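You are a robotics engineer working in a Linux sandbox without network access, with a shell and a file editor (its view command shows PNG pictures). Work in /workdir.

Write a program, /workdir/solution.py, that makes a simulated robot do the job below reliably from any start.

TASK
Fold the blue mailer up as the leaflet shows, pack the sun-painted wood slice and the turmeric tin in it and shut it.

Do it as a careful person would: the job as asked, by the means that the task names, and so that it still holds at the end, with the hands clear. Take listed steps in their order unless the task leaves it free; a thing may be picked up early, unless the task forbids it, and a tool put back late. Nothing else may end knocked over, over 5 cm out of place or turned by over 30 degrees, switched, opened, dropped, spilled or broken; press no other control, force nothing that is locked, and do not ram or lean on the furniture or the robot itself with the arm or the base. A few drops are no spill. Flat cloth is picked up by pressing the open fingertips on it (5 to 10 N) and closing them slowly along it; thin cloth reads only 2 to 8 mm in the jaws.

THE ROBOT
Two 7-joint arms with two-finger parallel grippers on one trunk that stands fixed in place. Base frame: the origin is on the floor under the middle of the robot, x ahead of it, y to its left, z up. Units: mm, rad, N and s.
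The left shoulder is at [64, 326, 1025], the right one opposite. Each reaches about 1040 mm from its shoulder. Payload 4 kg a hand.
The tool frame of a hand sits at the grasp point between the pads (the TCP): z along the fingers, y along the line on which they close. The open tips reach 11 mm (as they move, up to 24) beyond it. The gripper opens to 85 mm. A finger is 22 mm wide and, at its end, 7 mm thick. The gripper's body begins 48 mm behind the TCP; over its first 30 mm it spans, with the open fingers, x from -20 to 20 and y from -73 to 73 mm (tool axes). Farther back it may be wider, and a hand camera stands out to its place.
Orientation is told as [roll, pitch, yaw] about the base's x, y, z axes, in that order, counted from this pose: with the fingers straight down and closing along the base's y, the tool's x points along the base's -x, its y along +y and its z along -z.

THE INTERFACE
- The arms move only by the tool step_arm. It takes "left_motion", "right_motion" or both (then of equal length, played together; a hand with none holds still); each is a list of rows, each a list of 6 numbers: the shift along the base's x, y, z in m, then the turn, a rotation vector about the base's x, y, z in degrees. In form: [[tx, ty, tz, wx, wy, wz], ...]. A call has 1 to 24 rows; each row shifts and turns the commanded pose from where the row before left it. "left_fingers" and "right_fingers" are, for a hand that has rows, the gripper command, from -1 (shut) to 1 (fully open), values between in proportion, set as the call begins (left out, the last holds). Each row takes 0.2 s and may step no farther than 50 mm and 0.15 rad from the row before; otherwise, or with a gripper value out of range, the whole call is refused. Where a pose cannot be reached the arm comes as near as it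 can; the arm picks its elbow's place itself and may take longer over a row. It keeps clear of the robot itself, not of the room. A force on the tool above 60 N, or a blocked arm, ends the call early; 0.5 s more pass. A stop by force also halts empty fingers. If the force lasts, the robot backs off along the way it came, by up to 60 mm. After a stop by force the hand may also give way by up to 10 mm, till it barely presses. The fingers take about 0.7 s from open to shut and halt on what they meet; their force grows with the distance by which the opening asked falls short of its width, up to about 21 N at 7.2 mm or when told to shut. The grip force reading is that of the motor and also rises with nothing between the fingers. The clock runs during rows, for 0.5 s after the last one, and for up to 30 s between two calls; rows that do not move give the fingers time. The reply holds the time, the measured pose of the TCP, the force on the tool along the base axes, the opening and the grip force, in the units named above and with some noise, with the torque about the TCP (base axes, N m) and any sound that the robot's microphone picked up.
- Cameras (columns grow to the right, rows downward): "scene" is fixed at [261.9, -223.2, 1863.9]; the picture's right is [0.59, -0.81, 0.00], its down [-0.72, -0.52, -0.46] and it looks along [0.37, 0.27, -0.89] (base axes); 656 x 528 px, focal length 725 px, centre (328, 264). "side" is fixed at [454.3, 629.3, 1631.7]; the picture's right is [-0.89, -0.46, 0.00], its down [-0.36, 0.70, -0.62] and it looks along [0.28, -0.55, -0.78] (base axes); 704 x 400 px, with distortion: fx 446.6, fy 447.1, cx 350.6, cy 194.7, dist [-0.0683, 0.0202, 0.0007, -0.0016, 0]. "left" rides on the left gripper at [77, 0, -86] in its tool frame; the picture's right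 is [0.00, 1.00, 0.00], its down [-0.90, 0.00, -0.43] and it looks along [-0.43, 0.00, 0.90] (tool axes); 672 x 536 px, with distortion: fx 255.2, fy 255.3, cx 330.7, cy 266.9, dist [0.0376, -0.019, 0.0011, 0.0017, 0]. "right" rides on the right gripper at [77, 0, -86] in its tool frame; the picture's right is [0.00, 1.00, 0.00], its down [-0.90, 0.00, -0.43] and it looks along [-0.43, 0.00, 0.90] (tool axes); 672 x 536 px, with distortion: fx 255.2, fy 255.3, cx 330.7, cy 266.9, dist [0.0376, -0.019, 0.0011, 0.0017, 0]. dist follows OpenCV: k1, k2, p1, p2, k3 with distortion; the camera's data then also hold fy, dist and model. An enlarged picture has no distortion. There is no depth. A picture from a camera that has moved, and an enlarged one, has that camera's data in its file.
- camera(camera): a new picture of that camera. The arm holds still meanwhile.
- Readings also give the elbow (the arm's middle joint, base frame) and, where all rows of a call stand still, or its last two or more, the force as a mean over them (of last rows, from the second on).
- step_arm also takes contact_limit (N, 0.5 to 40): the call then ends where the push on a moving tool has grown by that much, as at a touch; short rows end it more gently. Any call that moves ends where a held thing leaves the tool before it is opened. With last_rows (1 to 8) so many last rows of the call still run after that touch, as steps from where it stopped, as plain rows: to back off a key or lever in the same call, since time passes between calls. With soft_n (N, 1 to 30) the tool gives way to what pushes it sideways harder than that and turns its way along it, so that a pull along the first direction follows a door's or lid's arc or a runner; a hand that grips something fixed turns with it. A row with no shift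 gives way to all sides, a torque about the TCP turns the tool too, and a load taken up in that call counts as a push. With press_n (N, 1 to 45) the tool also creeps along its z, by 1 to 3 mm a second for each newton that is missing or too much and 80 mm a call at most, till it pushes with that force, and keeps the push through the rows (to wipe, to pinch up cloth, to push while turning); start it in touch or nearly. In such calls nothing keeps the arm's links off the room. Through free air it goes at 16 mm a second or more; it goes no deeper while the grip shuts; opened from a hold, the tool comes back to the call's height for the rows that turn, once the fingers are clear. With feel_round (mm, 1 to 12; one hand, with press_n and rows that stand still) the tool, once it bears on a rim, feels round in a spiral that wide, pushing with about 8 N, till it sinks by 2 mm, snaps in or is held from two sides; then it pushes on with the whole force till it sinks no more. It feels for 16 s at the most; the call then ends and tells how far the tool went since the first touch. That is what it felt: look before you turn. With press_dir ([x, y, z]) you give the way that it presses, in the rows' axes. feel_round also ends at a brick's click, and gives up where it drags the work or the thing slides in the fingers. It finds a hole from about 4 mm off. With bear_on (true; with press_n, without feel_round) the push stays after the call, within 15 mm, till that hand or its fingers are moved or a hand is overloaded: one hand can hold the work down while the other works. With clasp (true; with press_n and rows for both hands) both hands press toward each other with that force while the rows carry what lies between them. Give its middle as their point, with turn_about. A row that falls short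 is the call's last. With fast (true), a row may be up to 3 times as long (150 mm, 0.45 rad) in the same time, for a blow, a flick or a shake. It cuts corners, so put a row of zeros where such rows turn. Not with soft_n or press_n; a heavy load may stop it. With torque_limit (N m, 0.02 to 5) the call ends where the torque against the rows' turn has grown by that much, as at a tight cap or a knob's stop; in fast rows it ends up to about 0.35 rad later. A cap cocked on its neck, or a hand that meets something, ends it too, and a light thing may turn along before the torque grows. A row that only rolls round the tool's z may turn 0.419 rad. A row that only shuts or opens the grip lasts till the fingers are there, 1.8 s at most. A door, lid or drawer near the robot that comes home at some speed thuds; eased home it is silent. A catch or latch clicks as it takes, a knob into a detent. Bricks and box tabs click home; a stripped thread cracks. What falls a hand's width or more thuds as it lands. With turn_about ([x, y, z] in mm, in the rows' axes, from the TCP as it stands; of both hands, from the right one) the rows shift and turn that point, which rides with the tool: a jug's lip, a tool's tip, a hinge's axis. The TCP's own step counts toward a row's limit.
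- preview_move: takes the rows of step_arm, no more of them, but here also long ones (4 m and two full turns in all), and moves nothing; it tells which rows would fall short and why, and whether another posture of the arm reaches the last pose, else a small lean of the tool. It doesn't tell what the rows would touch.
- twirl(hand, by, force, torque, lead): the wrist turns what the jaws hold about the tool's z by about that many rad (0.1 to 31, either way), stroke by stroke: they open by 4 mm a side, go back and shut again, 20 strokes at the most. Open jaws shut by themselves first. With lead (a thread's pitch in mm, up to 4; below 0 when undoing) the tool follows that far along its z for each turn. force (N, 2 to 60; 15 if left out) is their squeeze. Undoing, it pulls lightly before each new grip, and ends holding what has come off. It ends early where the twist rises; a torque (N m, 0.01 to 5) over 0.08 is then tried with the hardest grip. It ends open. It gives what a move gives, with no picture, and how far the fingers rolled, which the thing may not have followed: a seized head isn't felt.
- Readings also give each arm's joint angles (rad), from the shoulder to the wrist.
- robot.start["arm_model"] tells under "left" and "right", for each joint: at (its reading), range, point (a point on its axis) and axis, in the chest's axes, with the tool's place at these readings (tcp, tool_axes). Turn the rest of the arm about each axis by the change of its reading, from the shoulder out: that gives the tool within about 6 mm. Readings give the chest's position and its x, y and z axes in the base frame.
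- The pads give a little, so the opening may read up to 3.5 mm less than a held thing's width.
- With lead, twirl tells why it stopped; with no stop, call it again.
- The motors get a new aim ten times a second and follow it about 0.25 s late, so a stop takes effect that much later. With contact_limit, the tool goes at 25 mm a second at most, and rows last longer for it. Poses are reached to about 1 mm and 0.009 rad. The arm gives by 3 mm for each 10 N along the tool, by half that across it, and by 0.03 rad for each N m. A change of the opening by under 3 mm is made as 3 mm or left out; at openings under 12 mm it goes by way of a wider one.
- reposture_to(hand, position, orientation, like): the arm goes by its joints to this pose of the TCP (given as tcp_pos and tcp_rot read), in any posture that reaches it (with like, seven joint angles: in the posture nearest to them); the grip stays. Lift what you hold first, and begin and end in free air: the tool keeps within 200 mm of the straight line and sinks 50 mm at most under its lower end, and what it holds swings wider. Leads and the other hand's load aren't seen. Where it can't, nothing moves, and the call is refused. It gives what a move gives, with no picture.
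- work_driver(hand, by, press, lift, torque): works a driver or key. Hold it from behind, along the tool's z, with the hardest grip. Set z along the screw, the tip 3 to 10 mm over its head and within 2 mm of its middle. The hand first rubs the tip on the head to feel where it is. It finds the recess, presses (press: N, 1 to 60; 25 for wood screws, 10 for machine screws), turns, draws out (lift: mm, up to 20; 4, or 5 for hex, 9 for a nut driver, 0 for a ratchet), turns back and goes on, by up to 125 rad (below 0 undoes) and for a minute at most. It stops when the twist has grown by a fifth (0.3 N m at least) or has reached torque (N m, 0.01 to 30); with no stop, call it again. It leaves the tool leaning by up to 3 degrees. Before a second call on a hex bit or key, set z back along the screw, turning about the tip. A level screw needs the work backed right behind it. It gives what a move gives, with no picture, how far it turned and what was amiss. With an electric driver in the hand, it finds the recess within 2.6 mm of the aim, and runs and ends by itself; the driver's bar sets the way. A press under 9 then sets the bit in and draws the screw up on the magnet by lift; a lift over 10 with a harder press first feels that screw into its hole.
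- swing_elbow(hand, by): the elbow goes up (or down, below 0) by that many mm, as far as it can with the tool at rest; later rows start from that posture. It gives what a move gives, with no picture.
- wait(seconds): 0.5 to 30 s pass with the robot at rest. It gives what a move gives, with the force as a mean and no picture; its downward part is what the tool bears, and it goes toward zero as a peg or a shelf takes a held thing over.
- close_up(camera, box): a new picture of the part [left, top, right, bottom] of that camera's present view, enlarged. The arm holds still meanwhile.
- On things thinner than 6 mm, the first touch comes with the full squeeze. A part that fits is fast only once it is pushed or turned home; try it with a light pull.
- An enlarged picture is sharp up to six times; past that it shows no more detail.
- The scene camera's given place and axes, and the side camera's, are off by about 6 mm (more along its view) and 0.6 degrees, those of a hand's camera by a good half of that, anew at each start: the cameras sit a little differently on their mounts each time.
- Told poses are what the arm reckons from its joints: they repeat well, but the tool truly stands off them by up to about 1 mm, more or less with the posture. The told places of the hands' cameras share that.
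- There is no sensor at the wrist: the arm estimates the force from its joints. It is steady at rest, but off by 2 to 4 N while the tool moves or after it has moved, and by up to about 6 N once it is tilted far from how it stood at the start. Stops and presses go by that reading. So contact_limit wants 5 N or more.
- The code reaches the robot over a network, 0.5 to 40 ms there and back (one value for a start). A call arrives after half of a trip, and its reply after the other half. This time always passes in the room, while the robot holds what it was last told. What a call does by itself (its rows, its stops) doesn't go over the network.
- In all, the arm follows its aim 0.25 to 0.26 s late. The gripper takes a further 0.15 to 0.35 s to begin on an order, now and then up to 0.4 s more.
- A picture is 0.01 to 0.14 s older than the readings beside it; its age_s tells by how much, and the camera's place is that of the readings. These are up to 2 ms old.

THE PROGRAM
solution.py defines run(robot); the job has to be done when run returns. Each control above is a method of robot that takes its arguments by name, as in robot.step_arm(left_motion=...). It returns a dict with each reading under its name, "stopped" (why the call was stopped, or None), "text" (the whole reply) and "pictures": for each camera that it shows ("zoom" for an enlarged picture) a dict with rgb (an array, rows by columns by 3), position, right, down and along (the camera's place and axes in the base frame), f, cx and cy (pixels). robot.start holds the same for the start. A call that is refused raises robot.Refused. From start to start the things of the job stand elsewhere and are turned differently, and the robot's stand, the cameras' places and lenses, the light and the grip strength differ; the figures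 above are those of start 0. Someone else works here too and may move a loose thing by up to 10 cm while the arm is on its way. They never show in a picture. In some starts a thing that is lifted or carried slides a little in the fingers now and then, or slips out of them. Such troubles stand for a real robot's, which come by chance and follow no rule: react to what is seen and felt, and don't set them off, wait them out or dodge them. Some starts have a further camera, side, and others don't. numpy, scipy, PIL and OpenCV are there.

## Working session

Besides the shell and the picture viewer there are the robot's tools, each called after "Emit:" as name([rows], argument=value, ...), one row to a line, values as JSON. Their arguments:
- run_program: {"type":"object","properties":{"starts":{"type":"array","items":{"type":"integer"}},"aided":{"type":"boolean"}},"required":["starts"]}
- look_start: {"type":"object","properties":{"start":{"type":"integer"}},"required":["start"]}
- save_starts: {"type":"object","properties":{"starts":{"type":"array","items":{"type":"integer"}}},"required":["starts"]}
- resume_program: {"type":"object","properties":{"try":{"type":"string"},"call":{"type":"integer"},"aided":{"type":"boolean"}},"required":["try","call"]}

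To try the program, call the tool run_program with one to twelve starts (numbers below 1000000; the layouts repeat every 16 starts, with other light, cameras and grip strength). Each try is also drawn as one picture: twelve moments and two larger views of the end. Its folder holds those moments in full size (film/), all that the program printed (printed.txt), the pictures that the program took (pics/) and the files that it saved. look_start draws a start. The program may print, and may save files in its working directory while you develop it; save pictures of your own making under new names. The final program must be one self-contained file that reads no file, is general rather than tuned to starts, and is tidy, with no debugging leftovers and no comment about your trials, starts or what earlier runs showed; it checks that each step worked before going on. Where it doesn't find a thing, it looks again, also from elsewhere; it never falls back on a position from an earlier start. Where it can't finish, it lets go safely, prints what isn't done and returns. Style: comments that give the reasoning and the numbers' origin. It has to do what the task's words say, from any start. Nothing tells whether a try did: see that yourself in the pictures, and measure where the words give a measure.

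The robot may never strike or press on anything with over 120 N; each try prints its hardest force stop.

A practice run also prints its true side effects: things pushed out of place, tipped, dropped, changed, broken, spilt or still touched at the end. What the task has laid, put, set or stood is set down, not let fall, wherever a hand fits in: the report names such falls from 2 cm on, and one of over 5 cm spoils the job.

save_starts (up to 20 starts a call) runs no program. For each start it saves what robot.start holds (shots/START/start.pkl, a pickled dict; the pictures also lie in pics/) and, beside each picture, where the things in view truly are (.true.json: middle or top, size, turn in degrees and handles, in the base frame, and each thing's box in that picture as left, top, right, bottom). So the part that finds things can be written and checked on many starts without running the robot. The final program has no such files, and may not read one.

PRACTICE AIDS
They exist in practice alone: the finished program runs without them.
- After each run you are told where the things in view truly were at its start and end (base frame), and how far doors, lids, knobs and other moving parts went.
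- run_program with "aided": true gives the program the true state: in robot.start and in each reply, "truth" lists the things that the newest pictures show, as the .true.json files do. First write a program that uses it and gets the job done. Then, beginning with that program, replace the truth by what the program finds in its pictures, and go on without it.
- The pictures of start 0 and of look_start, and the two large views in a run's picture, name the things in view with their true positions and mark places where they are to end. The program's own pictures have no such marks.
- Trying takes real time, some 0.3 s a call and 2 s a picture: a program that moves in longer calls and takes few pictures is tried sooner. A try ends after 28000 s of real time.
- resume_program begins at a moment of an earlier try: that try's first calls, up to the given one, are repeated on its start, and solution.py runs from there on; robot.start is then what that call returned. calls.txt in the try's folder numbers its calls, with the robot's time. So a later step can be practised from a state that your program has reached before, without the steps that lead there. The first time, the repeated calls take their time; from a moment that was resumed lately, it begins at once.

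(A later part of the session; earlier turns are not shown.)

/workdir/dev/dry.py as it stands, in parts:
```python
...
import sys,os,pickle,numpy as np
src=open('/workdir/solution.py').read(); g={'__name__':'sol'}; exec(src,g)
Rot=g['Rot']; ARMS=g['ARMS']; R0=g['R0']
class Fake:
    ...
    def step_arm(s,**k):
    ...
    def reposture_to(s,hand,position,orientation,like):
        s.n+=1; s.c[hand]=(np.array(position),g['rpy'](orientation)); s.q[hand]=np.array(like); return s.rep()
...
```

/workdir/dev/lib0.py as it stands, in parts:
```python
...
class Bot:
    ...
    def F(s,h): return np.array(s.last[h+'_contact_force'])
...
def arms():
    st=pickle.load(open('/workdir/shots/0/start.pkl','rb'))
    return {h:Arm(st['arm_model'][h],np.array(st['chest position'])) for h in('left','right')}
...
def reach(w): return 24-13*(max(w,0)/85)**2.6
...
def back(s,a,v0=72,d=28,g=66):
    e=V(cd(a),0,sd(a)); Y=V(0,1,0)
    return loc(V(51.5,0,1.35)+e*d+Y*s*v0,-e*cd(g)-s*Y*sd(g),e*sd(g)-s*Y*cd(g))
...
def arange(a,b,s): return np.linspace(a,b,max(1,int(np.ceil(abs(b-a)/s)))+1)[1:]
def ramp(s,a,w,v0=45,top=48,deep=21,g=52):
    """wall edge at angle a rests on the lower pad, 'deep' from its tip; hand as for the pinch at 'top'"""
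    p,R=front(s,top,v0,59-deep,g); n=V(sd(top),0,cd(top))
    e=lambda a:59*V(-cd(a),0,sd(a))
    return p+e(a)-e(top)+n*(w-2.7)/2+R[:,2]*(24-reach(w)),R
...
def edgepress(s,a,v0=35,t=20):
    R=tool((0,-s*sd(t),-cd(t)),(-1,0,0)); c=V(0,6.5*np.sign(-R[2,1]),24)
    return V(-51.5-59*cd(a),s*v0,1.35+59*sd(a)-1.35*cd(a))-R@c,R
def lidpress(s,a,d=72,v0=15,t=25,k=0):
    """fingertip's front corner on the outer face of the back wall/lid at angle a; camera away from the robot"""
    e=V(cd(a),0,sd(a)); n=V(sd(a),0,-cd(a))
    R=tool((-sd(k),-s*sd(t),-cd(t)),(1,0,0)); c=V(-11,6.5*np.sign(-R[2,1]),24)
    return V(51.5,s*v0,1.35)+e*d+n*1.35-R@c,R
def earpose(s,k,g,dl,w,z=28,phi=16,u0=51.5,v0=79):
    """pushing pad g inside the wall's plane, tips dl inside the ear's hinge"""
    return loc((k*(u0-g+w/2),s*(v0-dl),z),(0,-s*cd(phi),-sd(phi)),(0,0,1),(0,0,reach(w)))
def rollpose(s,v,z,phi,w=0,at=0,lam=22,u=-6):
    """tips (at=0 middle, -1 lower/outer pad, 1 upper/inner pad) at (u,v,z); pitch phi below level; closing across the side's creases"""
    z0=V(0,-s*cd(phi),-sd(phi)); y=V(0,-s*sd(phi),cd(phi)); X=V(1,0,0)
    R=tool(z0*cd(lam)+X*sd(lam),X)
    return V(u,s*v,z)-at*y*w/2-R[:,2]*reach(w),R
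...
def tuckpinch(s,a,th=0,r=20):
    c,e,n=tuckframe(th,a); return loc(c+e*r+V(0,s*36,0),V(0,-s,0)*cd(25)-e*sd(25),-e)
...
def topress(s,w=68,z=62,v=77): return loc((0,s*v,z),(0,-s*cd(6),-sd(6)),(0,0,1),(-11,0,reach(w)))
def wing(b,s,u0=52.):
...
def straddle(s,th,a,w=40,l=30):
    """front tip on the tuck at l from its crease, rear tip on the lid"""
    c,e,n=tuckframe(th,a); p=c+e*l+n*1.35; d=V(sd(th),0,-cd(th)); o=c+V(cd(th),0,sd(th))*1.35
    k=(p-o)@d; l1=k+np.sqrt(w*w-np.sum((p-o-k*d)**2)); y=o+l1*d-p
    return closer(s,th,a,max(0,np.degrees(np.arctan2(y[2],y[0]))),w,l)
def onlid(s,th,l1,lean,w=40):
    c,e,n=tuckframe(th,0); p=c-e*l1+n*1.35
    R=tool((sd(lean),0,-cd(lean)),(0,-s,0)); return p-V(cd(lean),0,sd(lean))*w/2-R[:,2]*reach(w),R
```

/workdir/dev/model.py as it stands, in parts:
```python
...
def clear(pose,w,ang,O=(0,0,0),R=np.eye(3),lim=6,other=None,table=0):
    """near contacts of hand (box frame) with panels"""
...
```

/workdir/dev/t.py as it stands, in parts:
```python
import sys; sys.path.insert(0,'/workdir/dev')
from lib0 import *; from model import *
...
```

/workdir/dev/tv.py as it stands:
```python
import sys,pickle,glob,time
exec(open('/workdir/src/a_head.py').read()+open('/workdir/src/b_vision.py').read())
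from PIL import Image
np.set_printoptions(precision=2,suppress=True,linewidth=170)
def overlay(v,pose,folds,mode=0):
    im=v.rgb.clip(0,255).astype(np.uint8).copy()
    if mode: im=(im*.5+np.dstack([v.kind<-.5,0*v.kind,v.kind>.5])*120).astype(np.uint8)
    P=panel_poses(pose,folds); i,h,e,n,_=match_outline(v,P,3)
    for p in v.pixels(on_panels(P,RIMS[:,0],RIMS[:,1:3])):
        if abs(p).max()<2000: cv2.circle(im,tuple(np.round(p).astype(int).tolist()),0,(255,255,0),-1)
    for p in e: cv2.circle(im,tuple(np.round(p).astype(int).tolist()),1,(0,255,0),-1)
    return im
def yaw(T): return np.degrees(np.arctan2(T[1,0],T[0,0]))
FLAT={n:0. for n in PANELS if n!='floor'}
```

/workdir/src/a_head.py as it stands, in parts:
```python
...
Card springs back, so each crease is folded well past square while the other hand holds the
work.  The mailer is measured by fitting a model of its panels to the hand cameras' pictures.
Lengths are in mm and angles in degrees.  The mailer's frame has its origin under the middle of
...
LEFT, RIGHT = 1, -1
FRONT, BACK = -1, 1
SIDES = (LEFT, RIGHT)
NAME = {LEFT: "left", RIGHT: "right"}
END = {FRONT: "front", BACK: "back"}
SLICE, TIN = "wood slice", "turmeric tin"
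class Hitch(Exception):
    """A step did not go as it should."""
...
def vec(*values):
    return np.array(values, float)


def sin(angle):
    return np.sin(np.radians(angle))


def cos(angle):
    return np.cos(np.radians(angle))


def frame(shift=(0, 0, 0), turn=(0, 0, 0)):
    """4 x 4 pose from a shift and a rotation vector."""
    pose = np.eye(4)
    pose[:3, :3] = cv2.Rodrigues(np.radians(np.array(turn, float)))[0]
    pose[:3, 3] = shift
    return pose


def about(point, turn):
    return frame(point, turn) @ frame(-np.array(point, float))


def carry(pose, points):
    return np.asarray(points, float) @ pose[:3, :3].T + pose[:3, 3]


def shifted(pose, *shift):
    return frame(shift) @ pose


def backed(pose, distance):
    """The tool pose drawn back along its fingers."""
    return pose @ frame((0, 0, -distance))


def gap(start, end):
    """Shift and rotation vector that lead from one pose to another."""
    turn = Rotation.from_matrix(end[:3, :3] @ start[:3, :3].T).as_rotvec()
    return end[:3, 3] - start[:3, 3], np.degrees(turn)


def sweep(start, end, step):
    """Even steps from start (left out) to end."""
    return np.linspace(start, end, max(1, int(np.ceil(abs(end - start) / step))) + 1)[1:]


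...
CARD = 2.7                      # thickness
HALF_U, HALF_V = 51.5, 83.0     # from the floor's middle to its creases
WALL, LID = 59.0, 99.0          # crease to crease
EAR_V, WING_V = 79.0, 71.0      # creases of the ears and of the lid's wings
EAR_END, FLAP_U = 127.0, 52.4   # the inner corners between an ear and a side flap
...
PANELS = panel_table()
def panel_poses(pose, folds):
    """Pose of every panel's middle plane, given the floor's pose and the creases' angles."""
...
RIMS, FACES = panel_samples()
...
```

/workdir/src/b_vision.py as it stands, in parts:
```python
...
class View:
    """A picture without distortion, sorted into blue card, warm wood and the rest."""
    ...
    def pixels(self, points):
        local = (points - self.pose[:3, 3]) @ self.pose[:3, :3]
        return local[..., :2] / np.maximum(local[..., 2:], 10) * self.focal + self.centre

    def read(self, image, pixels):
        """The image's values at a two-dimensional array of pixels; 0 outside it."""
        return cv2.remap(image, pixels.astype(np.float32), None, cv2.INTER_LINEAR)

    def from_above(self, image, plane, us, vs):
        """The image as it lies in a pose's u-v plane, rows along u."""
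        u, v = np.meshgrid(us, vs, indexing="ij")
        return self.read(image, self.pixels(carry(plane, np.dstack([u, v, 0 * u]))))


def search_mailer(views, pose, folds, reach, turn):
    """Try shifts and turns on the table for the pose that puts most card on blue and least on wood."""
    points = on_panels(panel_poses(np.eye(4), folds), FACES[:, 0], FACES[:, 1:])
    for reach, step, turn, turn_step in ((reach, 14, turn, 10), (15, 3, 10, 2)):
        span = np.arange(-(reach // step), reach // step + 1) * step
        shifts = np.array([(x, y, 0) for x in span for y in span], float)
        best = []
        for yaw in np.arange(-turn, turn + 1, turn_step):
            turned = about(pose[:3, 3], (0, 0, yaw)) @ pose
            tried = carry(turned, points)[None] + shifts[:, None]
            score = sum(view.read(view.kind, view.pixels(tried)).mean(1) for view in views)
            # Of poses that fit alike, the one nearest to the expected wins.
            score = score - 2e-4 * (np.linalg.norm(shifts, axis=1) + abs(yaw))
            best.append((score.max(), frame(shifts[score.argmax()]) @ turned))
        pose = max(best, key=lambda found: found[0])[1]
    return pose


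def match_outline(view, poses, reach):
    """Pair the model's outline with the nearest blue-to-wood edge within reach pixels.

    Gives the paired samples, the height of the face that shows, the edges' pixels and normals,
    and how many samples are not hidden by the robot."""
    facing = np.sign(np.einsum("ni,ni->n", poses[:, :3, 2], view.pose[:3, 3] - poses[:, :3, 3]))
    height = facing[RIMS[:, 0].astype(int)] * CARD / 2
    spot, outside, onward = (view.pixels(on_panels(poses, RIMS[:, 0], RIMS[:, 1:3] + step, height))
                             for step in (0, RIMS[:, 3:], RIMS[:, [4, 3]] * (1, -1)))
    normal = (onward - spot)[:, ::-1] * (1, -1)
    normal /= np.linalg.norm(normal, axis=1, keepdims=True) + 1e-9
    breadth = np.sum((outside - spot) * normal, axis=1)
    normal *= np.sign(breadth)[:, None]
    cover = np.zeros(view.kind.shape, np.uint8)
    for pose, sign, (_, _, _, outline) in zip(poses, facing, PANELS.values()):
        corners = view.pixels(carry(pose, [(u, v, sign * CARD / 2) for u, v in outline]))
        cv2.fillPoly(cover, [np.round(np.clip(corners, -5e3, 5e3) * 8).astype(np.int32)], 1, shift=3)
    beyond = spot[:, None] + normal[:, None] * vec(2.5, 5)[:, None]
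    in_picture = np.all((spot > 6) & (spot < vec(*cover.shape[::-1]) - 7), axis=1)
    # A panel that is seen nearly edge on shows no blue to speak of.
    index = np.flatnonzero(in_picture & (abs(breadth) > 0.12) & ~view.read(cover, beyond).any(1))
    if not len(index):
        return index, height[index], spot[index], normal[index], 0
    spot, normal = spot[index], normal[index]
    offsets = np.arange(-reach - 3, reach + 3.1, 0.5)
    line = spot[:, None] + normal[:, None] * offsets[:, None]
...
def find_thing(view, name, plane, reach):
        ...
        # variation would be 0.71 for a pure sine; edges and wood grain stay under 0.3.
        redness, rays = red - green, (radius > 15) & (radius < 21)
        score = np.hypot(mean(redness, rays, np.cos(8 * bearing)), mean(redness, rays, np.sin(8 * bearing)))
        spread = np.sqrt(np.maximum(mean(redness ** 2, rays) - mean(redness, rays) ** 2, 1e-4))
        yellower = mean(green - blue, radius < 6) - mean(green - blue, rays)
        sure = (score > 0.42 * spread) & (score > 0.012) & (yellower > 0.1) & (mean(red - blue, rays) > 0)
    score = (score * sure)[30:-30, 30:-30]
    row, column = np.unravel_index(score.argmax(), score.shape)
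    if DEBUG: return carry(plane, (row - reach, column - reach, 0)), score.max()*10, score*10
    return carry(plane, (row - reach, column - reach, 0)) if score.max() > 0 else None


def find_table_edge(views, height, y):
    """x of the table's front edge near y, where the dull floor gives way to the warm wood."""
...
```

```bash
cd /workdir; python3 - <<'E'
s=open('src/b_vision.py').read()
s=s.replace("    if DEBUG: return carry(plane, (row - reach, column - reach, 0)), score.max()*10, score*10\n","")
old=s[s.index("    cover = np.zeros(view.kind.shape, np.uint8)"):s.index("    beyond = spot")]
s=s.replace(old,"    cover = view.cover(poses)\n")
s=s.replace('''    facing = np.sign(np.einsum("ni,ni->n", poses[:, :3, 2], view.pose[:3, 3] - poses[:, :3, 3]))
    height = facing[RIMS[:, 0].astype(int)] * CARD / 2
''','''    height = view.faces(poses)[RIMS[:, 0].astype(int)]
''')
s=s.replace('''def search_mailer(''','''    def faces(self, poses):
        """Height, over each panel's middle plane, of the face that the camera sees."""
        return np.sign(np.sum(poses[:, :3, 2] * (self.pose[:3, 3] - poses[:, :3, 3]), axis=1)) * CARD / 2

    def cover(self, poses):
        """The pixels that the panels would fill."""
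        cover = np.zeros(self.kind.shape, np.uint8)
        for pose, height, (_, _, _, outline) in zip(poses, self.faces(poses), PANELS.values()):
            corners = self.pixels(carry(pose, [(u, v, height) for u, v in outline]))
            cv2.fillPoly(cover, [np.round(np.clip(corners, -5e3, 5e3) * 8).astype(np.int32)], 1, shift=3)
        return cover


def search_mailer(''').replace("0 * u]))))\n\n\n    def faces","0 * u]))))\n\n    def faces")
s=s.replace('''def match_outline(''','''def search_fold(views, pose, folds, name):
    """Try a crease's whole range for the angle that covers most blue and least wood."""
    def score(angle):
        poses = panel_poses(pose, {**folds, name: angle})
        # Where the outline cannot tell, 3 pixels a degree keep the expected angle.
        return sum(np.sum(view.kind * view.cover(poses)) for view in views) - 3 * abs(angle - folds[name])

    return max([folds[name], *range(-10, 121, 10)], key=score)


def match_outline(''')
open('src/b_vision.py','w').write(s)
E
cat > src/c_arms.py <<'E'
# ---------------------------------------------------------------- moving

DOWNWARD = np.diag([-1.0, 1.0, -1.0])   # the tool's axes at roll, pitch and yaw 0
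# Elbow up and out, wrist not flipped.  The arms are mirror images, so it serves for both.
POSTURE = vec(-0.6, 0.7, -0.7, 1.4, 0.0, 1.1, 1.6)
OPEN = 85.0


def tip_reach(opening):
    """How far the fingertips stand beyond the TCP: 24 mm shut, 11 mm wide open."""
    return 24 - 13 * (max(opening, 0) / OPEN) ** 2.6


class Arms:
    """Takes the hands along lists of poses in the base frame, and watches what they hold."""

    def __init__(self, robot):
        self.robot = robot
        self.reading = robot.start
        self.aim = {s: self.pose(s) for s in SIDES}   # the poses that the next rows start from
        self.held = {}                                # side: opening on what the hand holds

    def pose(self, s):
        pose = frame(self.reading[NAME[s] + "_tcp_pos"])
        pose[:3, :3] = Rotation.from_euler("xyz", self.reading[NAME[s] + "_tcp_rot"]).as_matrix() @ DOWNWARD
        return pose

    def opening(self, s):
        return self.reading[NAME[s] + "_grip_width"]

    def twisted(self, s):
        """Whether the wrist has flipped over, which would bring its last joint to its limit."""
        return abs(self.reading[NAME[s] + "_joint angles"][4] - POSTURE[4]) > 1.3

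    def reposture(self, s, pose):
        turns = Rotation.from_matrix(pose[:3, :3] @ DOWNWARD).as_euler("xyz")
        try:
            self.reading = self.robot.reposture_to(hand=NAME[s], position=pose[:3, 3].tolist(),
                                                   orientation=turns.tolist(), like=POSTURE.tolist())
        except self.robot.Refused as refusal:
            raise Hitch(f"the {NAME[s]} arm cannot change its posture") from refusal
        self.aim[s] = self.pose(s)

    def track(self, paths, step, turn):
        """The paths cut into rows; the hands pass their n-th poses together."""
        track = [{s: self.aim[s] for s in paths}]
        for n in range(max(map(len, paths.values()))):
            start = track[-1]
            gaps = {s: gap(start[s], path[min(n, len(path) - 1)]) for s, path in paths.items()}
            count = int(max(np.ceil(max(np.linalg.norm(shift) / step, np.linalg.norm(spin) / turn, 1))
                            for shift, spin in gaps.values()))
            for part in np.arange(1, count + 1) / count:
                track.append({s: shifted(about(start[s][:3, 3], spin * part) @ start[s], *shift * part)
                              for s, (shift, spin) in gaps.items()})
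        return track[1:]

    def move(self, paths, grip=None, step=40, turn=7.5, rest=0, limit=None):
        """paths is {side: poses}; grip an opening for all of them or {side: opening}.

        step and turn bound a row, rest adds still rows, limit ends at so strong a touch."""
        grip = grip if isinstance(grip, dict) else {} if grip is None else dict.fromkeys(paths, grip)
        for s in grip:
            self.held.pop(s, None)
        track = self.track(paths, step, turn)
        track += track[-1:] * rest
        for _ in range(len(track) // 24 + 5):
            orders = {NAME[s] + "_motion": [] for s in paths}
            for poses in track[:24]:
                for s, pose in poses.items():
                    shift, spin = gap(self.aim[s], pose)
                    orders[NAME[s] + "_motion"].append([*(shift / 1000).tolist(), *spin.tolist()])
                    self.aim[s] = pose
            orders.update({NAME[s] + "_fingers": 2 * width / OPEN - 1 for s, width in grip.items()})
            if limit:
                orders["contact_limit"] = limit
            self.reading = self.robot.step_arm(**orders)
            grip, track = {}, self.rest_of(track, step, turn)
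            if not track:
                return
        raise Hitch("a move keeps being stopped")

    def rest_of(self, track, step, turn):
        """Check the reply to a track's first rows, and give the rows that are still to go."""
        stopped, short = self.reading["stopped"], "out of reach" in self.reading["text"]
        if stopped or short:
            self.aim.update({s: self.pose(s) for s in track[0]})
        for s, width in list(self.held.items()):
            if self.opening(s) < width / 2:
                del self.held[s]
                raise Hitch(f"the {NAME[s]} hand lost its hold")
        if short:
            raise Hitch("a pose is out of reach")
        if not stopped:
            return track[24:]
        if "held thing left" not in stopped:
            raise Hitch(stopped.split(";")[0])
        # Leaving card that the open fingers only pressed on is reported too: go on from that row.
        row = re.search(r"row (\d+)", stopped)
        left = track[int(row.group(1)) - 1 if row else 0:]
        return self.track({s: [poses[s] for poses in left] for s in track[0]}, step, turn)

    def fingers(self, s, opening):
        """Set the fingers with the hand at rest, and give the opening that they come to."""
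        self.move({s: [self.aim[s]]}, grip=opening, rest=1)
        return self.opening(s)

    def take(self, s, thickness, what):
        """Shut the fingers on something of known thickness."""
        width = self.fingers(s, 0)
        # The pads give by up to 3.5 mm on a thick thing; card that sits askew reads thicker.
        if not max(thickness / 2, thickness - 6) < width < thickness + 4:
            raise Hitch(f"the {NAME[s]} hand shut to {width} mm instead of on {what}")
        self.held[s] = width


# ---------------------------------------------------------------- poses of the hands
# In the mailer's frame.  A fingertip is 22 mm wide (tool x) and 6.5 mm thick (tool y).

def tool(point, along, camera, at=(0, 0, 24)):
    """Pose with the fingers along one way and the camera toward another, its point `at` on point."""
    z = vec(*along) / np.linalg.norm(along)
    x = vec(*camera) - z * (z @ camera)
    x /= np.linalg.norm(x)
    pose = frame(point)
    pose[:3, :3] = np.c_[x, np.cross(z, x), z]
    return pose @ frame(-vec(*at))


def inward(s, u, v, z, pitch, at=(0, 0, 24)):
    """From side s, pitched down toward the middle, the camera on top and the jaws closing along u."""
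    return tool((u, s * v, z), (0, -s * cos(pitch), -sin(pitch)), (0, -s * sin(pitch), cos(pitch)), at)


def lookout(s, number):
    """Places to look from, clear of the upright lid; the first is also where a free hand waits.

    They differ by turns about two axes, which is what tells a camera's mount."""
    u, v, z, pitch, yaw = ((0, 220, 145, 55, 0), (20, 200, 180, 90, 0),
                           (-90, 190, 160, 72, 55), (100, 200, 180, 80, -50))[number]
    return about((u, s * v, z), (0, 0, s * yaw)) @ inward(s, u, v, z, pitch)


def wall_pinch(s, k, angle, v, height, slant):
    """Pads on both faces of the front or back wall, the tips at v and `height` from its crease.

    The fingers slant in from the side: that keeps the knuckles off the table and the floor."""
    up, out = vec(k * cos(angle), 0, sin(angle)), vec(0, s, 0)
    return tool(vec(k * HALF_U, s * v, CARD / 2) + up * height,
                -up * cos(slant) - out * sin(slant), up * sin(slant) - out * cos(slant))


def front_pinch(angle):
    return wall_pinch(RIGHT, FRONT, angle, 45, 38, 52)


def back_pinch(angle):
    """On the back wall's left end and its ear, as the lid covers the wall's upper edge."""
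    return wall_pinch(LEFT, BACK, angle, 76, 38, 55)


def holding(s, angle=90):
    """The pinch that steadies the mailer; it clears the side wall when that is up."""
    return wall_pinch(s, FRONT, angle, 25, 46, 45)


def scoop(angle, opening):
    """The open hand, set for the pinch at 48 degrees, with the front wall's edge on its lower pad."""
    pinch = front_pinch(48)
    edge = WALL * vec(cos(48) - cos(angle), 0, sin(angle) - sin(48))
    across = vec(sin(48), 0, cos(48)) * (opening - CARD) / 2
    return shifted(backed(pinch, tip_reach(opening) - 24), *edge + across)


def on_front_edge(angle):
    """The shut left fingertips on the upper edge of the front wall, where it leans over the floor."""
    point = (-HALF_U - WALL * cos(angle), 35, CARD / 2 * (1 - cos(angle)) + WALL * sin(angle))
    return tool(point, (0, -sin(20), -cos(20)), (-1, 0, 0), (0, 6.5, 24))


def on_back(angle, height=72, v=15, lean=25):
    """The shut right fingertips' corner on the outside of the back wall and lid."""
    point = vec(HALF_U, -v, CARD / 2) + height * vec(cos(angle), 0, sin(angle))
    return tool(point + vec(sin(angle), 0, -cos(angle)) * CARD / 2, (0, sin(lean), -cos(lean)), (1, 0, 0),
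                (-11, 6.5, 24))


def rolling(s, v, z, pitch, opening=0):
    """Jaws that close across the side wall's creases, the outer pad's tip at v and z.

    The hand leans 22 degrees to the front, so that its camera stays clear of the lid."""
    along = vec(0, -s * cos(pitch), -sin(pitch)) * cos(22) + vec(sin(22), 0, 0)
    return tool((-6, s * v, z), along, (1, 0, 0), (0, s * opening / 2, tip_reach(opening)))


def tuck_axes(lid, tuck):
    """The tuck flap's crease, the way from it along the flap, and the flap's outward normal."""
    crease = vec(HALF_U - LID * sin(lid), 0, CARD / 2 + WALL + LID * cos(lid))
    return crease, vec(-sin(lid + tuck), 0, cos(lid + tuck)), vec(cos(lid + tuck), 0, sin(lid + tuck))


def tuck_pinch(lid, tuck):
    crease, along, _ = tuck_axes(lid, tuck)
    return tool(crease + along * 20 + (0, 36, 0), vec(0, -cos(25), 0) - along * sin(25), -along)


def astride(lid, tuck, opening):
    """Astride the lid's front crease: one tip 30 mm down the tuck flap, the other on the lid.

    One finger alone slides off the flap; two of them set both angles at once."""
    crease, along, outward = tuck_axes(lid, tuck)
    _, forward, above = tuck_axes(lid, 0)
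    front = crease + along * 30 + outward * CARD / 2
    depth = (crease - front) @ above + CARD / 2
    span = above * depth - forward * np.sqrt(opening ** 2 - depth ** 2)
    lean = max(0, np.degrees(np.arctan2(span[2], span[0])))
    return tool(front, (sin(lean), 0, -cos(lean)), (0, 1, 0), (0, -opening / 2, tip_reach(opening)))


def on_lid(lid, lean, opening):
    """The rear fingertip on the lid, 25 mm behind its front crease."""
    crease, forward, above = tuck_axes(lid, 0)
    return tool(crease - forward * 25 + above * CARD / 2, (sin(lean), 0, -cos(lean)), (0, 1, 0),
                (0, opening / 2, tip_reach(opening)))


def around_thing(under, bearing, lean):
    """Round a thing that rests at the point `under`, the hand leaning toward a bearing.

    The tips come to 5.5 mm above the thing's underside."""
    toward = vec(cos(bearing), sin(bearing), 0)
    return tool(vec(*under) + (0, 0, 10.5), -toward * sin(lean) - (0, 0, cos(lean)), toward, (0, 0, 15))


E
cat > src/d_job.py <<'E'
# ---------------------------------------------------------------- the job

THING_WIDTH, THING_HEIGHT = 53.5, 16.5   # both things, to half a millimetre
USUAL_TABLE = 740.0                      # only the first guess at the table's height
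WORK_X = 590.0                           # where both arms reach the mailer from every side
SHOULDER = vec(64, 326, 1025)            # the left one, from the task
TRIES = 4


def side_creases(s):
    return [f"{NAME[s]} {panel}" for panel in ("outer", "top", "inner")]


def ear_creases(s):
    return [f"{NAME[s]} {END[k]} ear" for k in (FRONT, BACK)]


class Job:
    def __init__(self, robot):
        self.robot = robot
        self.arms = Arms(robot)
        self.mounts = {NAME[s]: np.eye(4) for s in SIDES}
        self.station = frame((WORK_X, 0, USUAL_TABLE))   # on the table, 100 mm in from its edge
        self.box = self.station                          # the mailer's pose
        self.folds = {name: 0.0 for name in PANELS if name != "floor"}
        self.things = {}                                 # name: the middle of its top
        self.packed = []

    # ------------------------------------------------------------ moves in the mailer's frame

    def go(self, s, *poses, **how):
        self.arms.move({s: [self.box @ pose for pose in poses]}, **how)

    def go_both(self, paths, **how):
        self.arms.move({s: [self.box @ pose for pose in poses] for s, poses in paths.items()}, **how)

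    def bear_down(self, s, pose, newtons):
        """Press down at a pose.  The arm gives like a spring, for each newton 0.56 mm up and
        0.22 mm away from its shoulder, so the aim is set that far the other way."""
        pose = self.box @ pose
        away = (pose[:3, 3] - SHOULDER * (1, s, 1)) * (1, 1, 0)
        give = vec(0, 0, 0.56) + 0.22 * away / np.linalg.norm(away)
        self.arms.move({s: [pose, shifted(pose, *-newtons * give)]}, step=4, rest=1)

    def insist(self, s, pose, times):
        """Aim further by what the hand falls short of a pose, which raises its push."""
        for _ in range(times):
            short = (self.box @ pose)[:3, 3] - self.arms.pose(s)[:3, 3]
            self.arms.move({s: [shifted(self.arms.aim[s], *short)]}, step=3, rest=1)

    def straighten(self, s):
        """Give an arm its usual posture, well out to its side, where the hand may swing."""
        outside = self.station @ inward(s, -30, 350, 260, 65)
        aim = self.arms.aim[s]
        self.arms.move({s: [shifted(aim, *outside[:3, 3] - aim[:3, 3])]})
        self.arms.reposture(s, outside)

    def stand_by(self, sides=SIDES, number=0):
        """Take those of the hands that hold nothing to a lookout."""
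        free = [s for s in sides if s not in self.arms.held]
        for s in free:
            if self.arms.twisted(s):
                self.straighten(s)
        goals = {s: self.station @ lookout(s, number) for s in free}
        paths = {s: [goal] for s, goal in goals.items() if not np.allclose(goal, self.arms.aim[s], atol=0.01)}
        if paths:
            self.arms.move(paths, grip=OPEN, rest=1)

    def let_go(self, s):
        """Open a pinch and draw the hand out along its fingers."""
        self.arms.fingers(s, 30)
        self.arms.move({s: [backed(self.arms.aim[s], 100)]}, step=25)
        self.stand_by([s])

    def withdraw(self):
        """After a hitch: set down what is held, let go, and take both hands clear."""
        for s in list(self.arms.held):
            aim = self.arms.aim[s]
            room = carry(aim, (0, 0, 24))[2] - self.station[2, 3] - 4
            try:
                self.arms.move({s: [shifted(aim, 0, 0, -max(room, 0))]}, step=5, limit=7)
            except Hitch:
                pass   # the touch that was looked for
        for s in SIDES:
            if self.arms.opening(s) > 1 and self.arms.opening(s) < 70:
                self.arms.fingers(s, self.arms.opening(s) + (8 if self.arms.opening(s) > 40 else 16))
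            self.arms.held.pop(s, None)
        for s in SIDES:
            out = backed(self.arms.pose(s), 70)
            rise = np.clip(self.station[2, 3] + 180 - out[2, 3], 0, None)
            try:
                self.arms.move({s: [out, shifted(out, 0, s * 40, rise)]}, step=20)
            except Hitch as hitch:
                print(f"The {NAME[s]} hand draws back no further: {hitch}.")
        for s in SIDES:
            self.straighten(s)

    # ------------------------------------------------------------ looking

    def view(self, camera):
        view = View(camera, self.robot.camera(camera=camera)["pictures"][camera])
        view.mount = self.mounts.get(camera, view.mount)
        return view

    def look(self, unsure=(), aloft=False):
        """Measure the mailer with both hand cameras; the creases in `unsure` may be at any angle."""
        for number in (0, 2, 1, 3):
            self.stand_by(number=number)
            views = [self.view(NAME[s]) for s in SIDES]
            pose, folds = self.box, dict(self.folds)
            if not aloft:
                yaw = np.degrees(np.arctan2(pose[1, 0], pose[0, 0]))
                pose = frame((*pose[:2, 3], self.station[2, 3]), (0, 0, yaw))
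                pose = search_mailer(views, pose, folds, 130, 40)
            for name in unsure:
                folds[name] = search_fold(views, pose, folds, name)
            # Creases that were never bent lie flat; the others rest within some degrees.
            slack = {name: 6 for name, angle in folds.items() if name in unsure or abs(angle) > 1}
            pose, folds, share = fit_mailer(views, pose, folds, (8, 8, 8, 5, 8, 3) if aloft else (5, 5, 0, 0, 0, 3),
                                            slack)
            if share > 0.6:
                self.box, self.folds = pose, folds
                return views
        raise Hitch("the mailer is not seen as it should be")

    def confirm(self, expected, within):
        """Look whether creases rest at the angles that a step should have left them at."""
        self.folds.update(expected)
        self.look(unsure=list(expected))
        for name, angle in expected.items():
            if abs(self.folds[name] - angle) > within:
                raise Hitch(f"the {name} crease rests at {self.folds[name]:.0f} degrees")

    def spot(self, name, views):
        """Look for a thing all over the near part of the table in the given views."""
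        for view in views:
            for s in SIDES:
                found = find_thing(view, name, self.station @ frame((130, s * 250, THING_HEIGHT)), 260)
                if found is not None:
                    self.things[name] = found
                    return True
        return False

    def seek(self, name):
        for number in range(4):
            self.stand_by(number=number)
            if self.spot(name, (self.view(camera) for camera in ("left", "right", "scene"))):
                return
        raise Hitch(f"the {name} is nowhere to be seen")

    def survey(self):
        """Measure the cameras' mounts, the table and the blank together, and find the things."""
        for s in SIDES:
            self.arms.reposture(s, self.station @ inward(s, -30, 350, 260, 65))
        views = []
        for number in (3, 1, 2, 0):
            self.stand_by(number=number)
            views += [self.view(NAME[s]) for s in SIDES]
        pose = search_mailer(views[-4:], self.station @ frame((40, 0, 0)), self.folds, 160, 180)
        self.box, _, share = fit_mailer(views, pose, self.folds, (8, 8, 20, 0, 0, 3), {}, self.mounts)
        if share < 0.75:
            raise Hitch("the pictures of the blank do not agree")
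        height = self.box[2, 3]
        edge = {s: find_table_edge(views, height, s * 220) for s in SIDES}
        if None in edge.values():
            raise Hitch("the table's edge is not seen")
        skew = np.degrees(np.arctan2(edge[RIGHT] - edge[LEFT], 440))
        self.station = frame(((edge[LEFT] + edge[RIGHT]) / 2, 0, height), (0, 0, skew)) @ frame((100, 0, 0))
        for name in (SLICE, TIN):
            if not self.spot(name, views[::-1]):
                self.seek(name)

    # ------------------------------------------------------------ the two things

    def grasp_at(self, s, top, lean):
        """The grasp on a thing on the table.  The hand leans 35 degrees aside from its shoulder:
        straight toward it, the wrist's last joint would be at its limit."""
        toward = SHOULDER * (1, s, 1) - top
        bearing = np.degrees(np.arctan2(toward[1], toward[0])) + s * 35
        return around_thing((*top[:2], self.station[2, 3]), bearing, lean)

    def lean_to_reach(self, s, top):
        """The wrist, 309 mm behind the TCP, can be 735 mm from the shoulder; 25 are kept spare."""
        for lean in range(15, 50, 5):
            wrist = backed(self.grasp_at(s, top, lean), 309)[:3, 3] + (0, 0, 100)
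            if np.linalg.norm(wrist - SHOULDER * (1, s, 1)) < 710:
                return lean
        raise Hitch("a thing lies out of reach")

    def pick_up(self, name):
        """Grip a thing where a last close look shows it.  Gives the hand and its lean."""
        height = 100
        for _ in range(8):
            top = self.things[name]
            s = LEFT if top[1] > 0 else RIGHT
            lean = self.lean_to_reach(s, top)
            self.arms.move({s: [shifted(self.grasp_at(s, top, lean), 0, 0, height)]}, grip=OPEN, rest=1)
            seen = find_thing(self.view(NAME[s]), name, frame(top), 130)
            if seen is None and height == 100:
                self.seek(name)
                continue
            steady = seen is not None and np.linalg.norm(seen - top) < 15
            self.things[name] = top if seen is None else seen
            if steady and height < 100:
                self.arms.move({s: [self.grasp_at(s, seen, lean)]}, step=5, limit=10)
                self.arms.take(s, THING_WIDTH, "the " + name)
                return s, lean
            height = 30 if steady else 100
        raise Hitch(f"the {name} does not keep still")

    def park(self, name, s, lean):
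        """Carry the held thing, just above the table, to where no flap or hand will come."""
        place = carry(self.station, (160, s * 370, THING_HEIGHT))
        if any(np.linalg.norm(top - place) < 100 for other, top in self.things.items() if other != name):
            place = place + (0, s * 110, 0)
        down = self.grasp_at(s, place, lean)
        self.arms.move({s: [shifted(self.arms.aim[s], 0, 0, 12), shifted(down, 0, 0, 12)]}, step=20, turn=4)
        self.things[name] = place
        self.arms.move({s: [down]}, step=4)
        self.arms.fingers(s, OPEN)
        self.arms.move({s: [shifted(down, 0, 0, 100)]}, step=25)

    def make_room(self):
        """The flaps sweep 270 mm round the blank, and the hands come in low from both sides."""
        for name in self.things:
            u, v, _ = carry(np.linalg.inv(self.station), self.things[name])
            near = min(np.hypot(u, v), np.linalg.norm(self.things[name] - self.box[:3, 3]))
            if near < 320 or (u < 90 and abs(v) < 450):
                s, lean = self.pick_up(name)
                self.park(name, s, lean)
                self.stand_by([s])

    def find_inside(self, name, views):
        for view in views:
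            for layer in range(len(self.packed) + 1):
                plane = self.box @ frame((0, 0, CARD + THING_HEIGHT * (layer + 1)))
                found = find_thing(view, name, plane, 56)
                if found is not None and abs(carry(np.linalg.inv(self.box), found)[0]) < 30:
                    return found
        return None

    def note_packed(self, name, lookouts):
        """Look into the box for a thing."""
        views = self.look()
        found = self.find_inside(name, views)
        for number in lookouts:
            if found is None:
                self.stand_by(number=number)
                found = self.find_inside(name, [self.view(NAME[s]) for s in SIDES])
        if found is not None:
            self.things[name] = found
            self.packed.append(name)
        return found is not None

    def pack(self, name):
        for s in list(self.arms.held):
            self.let_go(s)
        if self.note_packed(name, ()):
            return
        s, lean = self.pick_up(name)
        if lean > 15:   # leaning further, the hand would not fit into the box
            self.park(name, s, lean)
            s, lean = self.pick_up(name)
        # The things lie staggered, which leaves room for a finger between them.
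        u, v, z = 16, -s * 32.5, CARD
        if self.packed:
            first = carry(np.linalg.inv(self.box), self.things[self.packed[0]])
            u, v = -11, -np.sign(first[1]) * 32.5
            if np.hypot(first[0] - u, first[1] - v) < 62:   # no room beside it: on top of it
                u, v, z = np.clip(first[0], -11, 16), np.clip(first[1], -25, 25), CARD + THING_HEIGHT
        # Tilted 14 degrees about the thing's inner edge, the outer knuckle passes over the wall.
        half = 1 if v > 0 else -1
        down = about((u, v - half * THING_WIDTH / 2, z), (half * 14, 0, 0)) @ around_thing((u, v, z), 180, lean)
        beside = around_thing((-15, s * 210, 12), 180, lean)
        self.arms.move({s: [shifted(self.arms.aim[s], 0, 0, 12), self.box @ beside]}, step=20, turn=4)
        self.go(s, shifted(beside, 0, 0, 62), shifted(down, -15 - u, 0, 74 - z), shifted(down, 0, 0, 50),
                step=20, turn=4)
        self.go(s, shifted(down, 0, 0, 12), step=8)
        self.go(s, down, step=3)
        self.arms.fingers(s, self.arms.opening(s) + 8)
        self.go(s, shifted(down, 0, 0, 20), step=5)
        self.go(s, shifted(down, 0, 0, 50), shifted(down, -15 - u, 0, 90), shifted(beside, 0, 0, 110), step=25)
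        if not self.note_packed(name, (1, 2)):
            raise Hitch(f"the {name} is not seen in the box")

    # ------------------------------------------------------------ front and back wall

    def slide_to_edge(self):
        """Slide the flat blank till its front wall stands 26 mm over the table's edge.

        Two fingertips in diagonally opposite inner corners of the outline cage it."""
        goal = self.station @ frame((-16, 0, 0))
        for _ in range(TRIES):
            self.look()
            shift, turn = gap(self.box, goal)
            if abs(shift[0]) < 5 and abs(shift[1]) < 20 and abs(turn[2]) < 3:
                return
            # Take the pair of corners that lies further from the table's edge.
            rear = LEFT if turn[2] < 0 else RIGHT

            def corners(room, *heights):
                return {s: [inward(s, s * rear * (FLAP_U + 6.5 + room), EAR_END + 11 + room, z, 90)
                            for z in heights] for s in SIDES}

            self.go_both(corners(8, 80, 15), grip=0)
            self.go_both(corners(8, -2), step=4, limit=14)
            self.go_both(corners(0.7, -2), step=3)
            start, cage = self.box, corners(0.7, -2)
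            parts = sweep(0, 1, 1 / (1 + np.linalg.norm(shift) / 8 + abs(turn[2]) / 3))
            way = [shifted(about(start[:3, 3], turn * part) @ start, *shift * part) for part in parts]
            self.arms.move({s: [pose @ cage[s][0] for pose in way] for s in SIDES}, rest=1)
            self.box = goal
            self.go_both(corners(6, 0, 10), step=4)
            self.go_both(corners(6, 80))
        raise Hitch("the blank does not come to the table's edge")

    def scoop_front(self):
        """Hold the floor down, lift the overhanging wall on a fingertip and shut the fingers on it."""
        press = inward(LEFT, 0, 45, CARD, 60, (-11, 0, tip_reach(68)))
        under = shifted(scoop(0, 58), 0, 0, -3)
        self.go_both({LEFT: [shifted(press, 0, 0, 90), shifted(press, 0, 0, 8)],
                      RIGHT: [shifted(front_pinch(70), 0, 0, 60), shifted(under, -28, 0, 28)]},
                     grip={LEFT: 68, RIGHT: 58})
        self.bear_down(LEFT, press, 20)
        self.go(RIGHT, shifted(under, -28, 0, 0), under, step=8)
        self.go(RIGHT, *[scoop(angle, 58) for angle in sweep(0, 48, 4)], rest=1)
        self.go(RIGHT, front_pinch(48), grip=0, step=6, rest=2)
        self.folds["front"] = 48
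        self.arms.take(RIGHT, CARD, "the front wall")
        self.go(LEFT, shifted(press, 0, 0, 10), step=5)
        self.go(LEFT, shifted(press, 0, 105, 120))

    def pinch(self, s, pose, what, opening=40):
        """Come in along the fingers and shut them on one layer of card."""
        self.go(s, backed(pose, 90), grip=opening)
        self.go(s, backed(pose, 45), step=20)
        self.go(s, pose, step=5, limit=12)
        self.arms.take(s, CARD, what)

    def fold_front(self):
        """A crease rests about 60 degrees short of where it was bent to, so bend it to 150.

        The pinch gets to 138 before its knuckle meets the floor; a fingertip does the rest."""
        if self.folds["front"] < 30:
            self.slide_to_edge()
            self.scoop_front()
        else:
            self.pinch(RIGHT, front_pinch(self.folds["front"]), "the front wall")
        self.go(LEFT, shifted(on_front_edge(138), 0, 110, 100), grip=0)
        self.go(RIGHT, *[front_pinch(angle) for angle in sweep(self.folds["front"], 138, 4)], rest=1)
        self.folds["front"] = 80
        self.go(LEFT, shifted(on_front_edge(138), 0, 0, 10))
        self.go(LEFT, on_front_edge(138), on_front_edge(141), step=3, rest=1)
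        self.arms.fingers(RIGHT, 13)
        self.go(RIGHT, shifted(front_pinch(138), 15, -50, 13), shifted(front_pinch(120), 0, -90, 50), step=15)
        self.go(LEFT, *[on_front_edge(angle) for angle in sweep(141, 156, 3)], rest=1)
        self.insist(LEFT, on_front_edge(156), 3)
        self.go(LEFT, on_front_edge(140), on_front_edge(125), shifted(on_front_edge(110), -10, 0, 25), step=20)
        self.go(LEFT, shifted(on_front_edge(110), -10, 80, 70))
        # The ears bend outward a little where they meet the floor.
        self.folds.update({f"{NAME[s]} front ear": -12 for s in SIDES})
        self.confirm({"front": 88}, 10)

    def fold_back(self):
        """Lift the blank by its front wall, so that a finger gets under the back wall; then bend
        that wall to 150 like the front one."""
        self.pinch(RIGHT, front_pinch(self.folds["front"]), "the front wall")
        self.go(RIGHT, front_pinch(70), shifted(front_pinch(55), 0, 0, 6), step=8)
        # Turned by 20 degrees, the back wall's left end comes within the left arm's reach.
        ground = self.box = self.station @ frame((5, 0, 0), (0, 0, 20))
        self.go(RIGHT, shifted(front_pinch(55), 0, 0, 6), shifted(front_pinch(35), 0, 0, 25), step=10, turn=3.5, rest=1)

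        def tipped(tilt, height):
            return frame((0, 0, height)) @ about((-HALF_U, 0, 0), (0, -tilt, 0))

        # Under the blank's weight the front crease opens to about 50 degrees.
        self.box, self.folds["front"] = ground @ tipped(15, 25), 50
        self.look(aloft=True)
        angle = self.folds["back"]
        self.pinch(LEFT, back_pinch(angle), "the back wall")
        self.box, self.folds["front"] = ground, 74
        self.arms.fingers(RIGHT, 50)
        self.go(RIGHT, shifted(front_pinch(35), -40, 0, 55), shifted(front_pinch(70), 0, -170, 130), step=20)
        # Stand it on the front crease, which the table then holds while the back wall turns.
        self.go(LEFT, tipped(30, 4) @ back_pinch(angle), step=8, turn=3.5, rest=1)
        self.go(LEFT, *[tipped(tilt, tilt / 10) @ back_pinch(max(angle, (30 - tilt) * 1.7))
                        for tilt in sweep(30, 0, 2.5)], rest=1)
        self.go(LEFT, *[back_pinch(a) for a in sweep(max(angle, 51), 138, 4)], rest=1)
        self.folds["back"] = 75
        self.go(RIGHT, *[shifted(on_back(138), *way) for way in ((20, -150, 120), (20, 0, 60), (5, 0, 8))], grip=0)
        self.go(RIGHT, on_back(138), on_back(141), step=3, rest=1)
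        self.arms.fingers(LEFT, 13)
        self.go(LEFT, backed(back_pinch(138), 60), step=15)
        press = inward(LEFT, 0, 180, CARD, 60, (-11, 0, tip_reach(68)))
        self.go(LEFT, shifted(back_pinch(120), 0, 100, 50), shifted(press, 0, 10, 50))
        self.go(LEFT, shifted(press, 0, 0, 10), grip=68)
        self.bear_down(LEFT, press, 15)
        self.go(RIGHT, *[on_back(a) for a in sweep(141, 157, 3)], rest=1)
        self.insist(RIGHT, on_back(157), 2)
        # Let the wall up slowly, leaning the hand out sideways before the lid meets its camera.
        self.go(RIGHT, on_back(140), on_back(125, 60, 30, 45), on_back(110, 50, 50, 65), on_back(90, 45, 60, 65),
                shifted(on_back(90, 45, 60, 65), 6, -10, 0), shifted(on_back(90, 45, 60, 35), 6, -110, 30), step=20)
        self.go(LEFT, shifted(press, 0, 0, 30), shifted(press, 0, 40, 100))
        self.folds.update({f"{NAME[s]} back ear": -9 for s in SIDES})
        self.confirm({"back": 85}, 10)

    # ------------------------------------------------------------ ears, sides, wings and tuck

    def hold(self, s):
        """Have one hand hold the front wall upright, with the mailer square on its station."""
        if s in self.arms.held:
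            return
        if -s in self.arms.held:
            self.let_go(-s)
            self.look()
        self.pinch(s, holding(s, self.folds["front"]), "the front wall", 34)
        self.go(s, holding(s), step=8)
        self.box, self.folds["front"] = self.station, 90
        self.go(s, holding(s), step=8, turn=3.5, rest=1)
        self.look()

    def fold_flap(self, s, k, crease, low, high):
        """Fold an ear or a wing flat against its wall; from there it springs back to square.

        low and high are the hand's height and pitch for the first push and for the squeeze.
        The shut hand pushes, as an open finger gives way when it is pushed on its back."""
        def at(inside, past, level, opening=0):
            return inward(s, k * (HALF_U - inside), crease - past, *level, (0, 0, tip_reach(opening)))

        between = (vec(*low) + high) / 2
        self.go(s, shifted(at(-36, -90, low), 0, 0, 10), grip=0)
        self.go(s, at(-36, -37, low), at(8, -37, low), at(20, -26, low), step=12)
        self.go(s, at(22, -16, between), at(19, -10, high), step=6)
        self.arms.fingers(s, 36)
        self.go(s, at(9, -8, high, 36), at(9, 15, high, 36), at(7, 28, high, 36), step=8)
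        self.go(s, at(2, 28, high), grip=0, step=3, rest=4)
        squeezed = self.arms.opening(s)
        self.go(s, at(8, 28, high, 36), grip=36, step=3, rest=3)
        self.go(s, at(8, -20, high, 36), at(8, -90, high, 36), step=15)
        # Wall and flap together read 6 to 8 mm, the wall alone 3.
        if not 4.5 < squeezed < 11:
            raise Hitch(f"a flap and its wall were squeezed to {squeezed} mm")

    def fold_ears(self, s):
        self.hold(-s)
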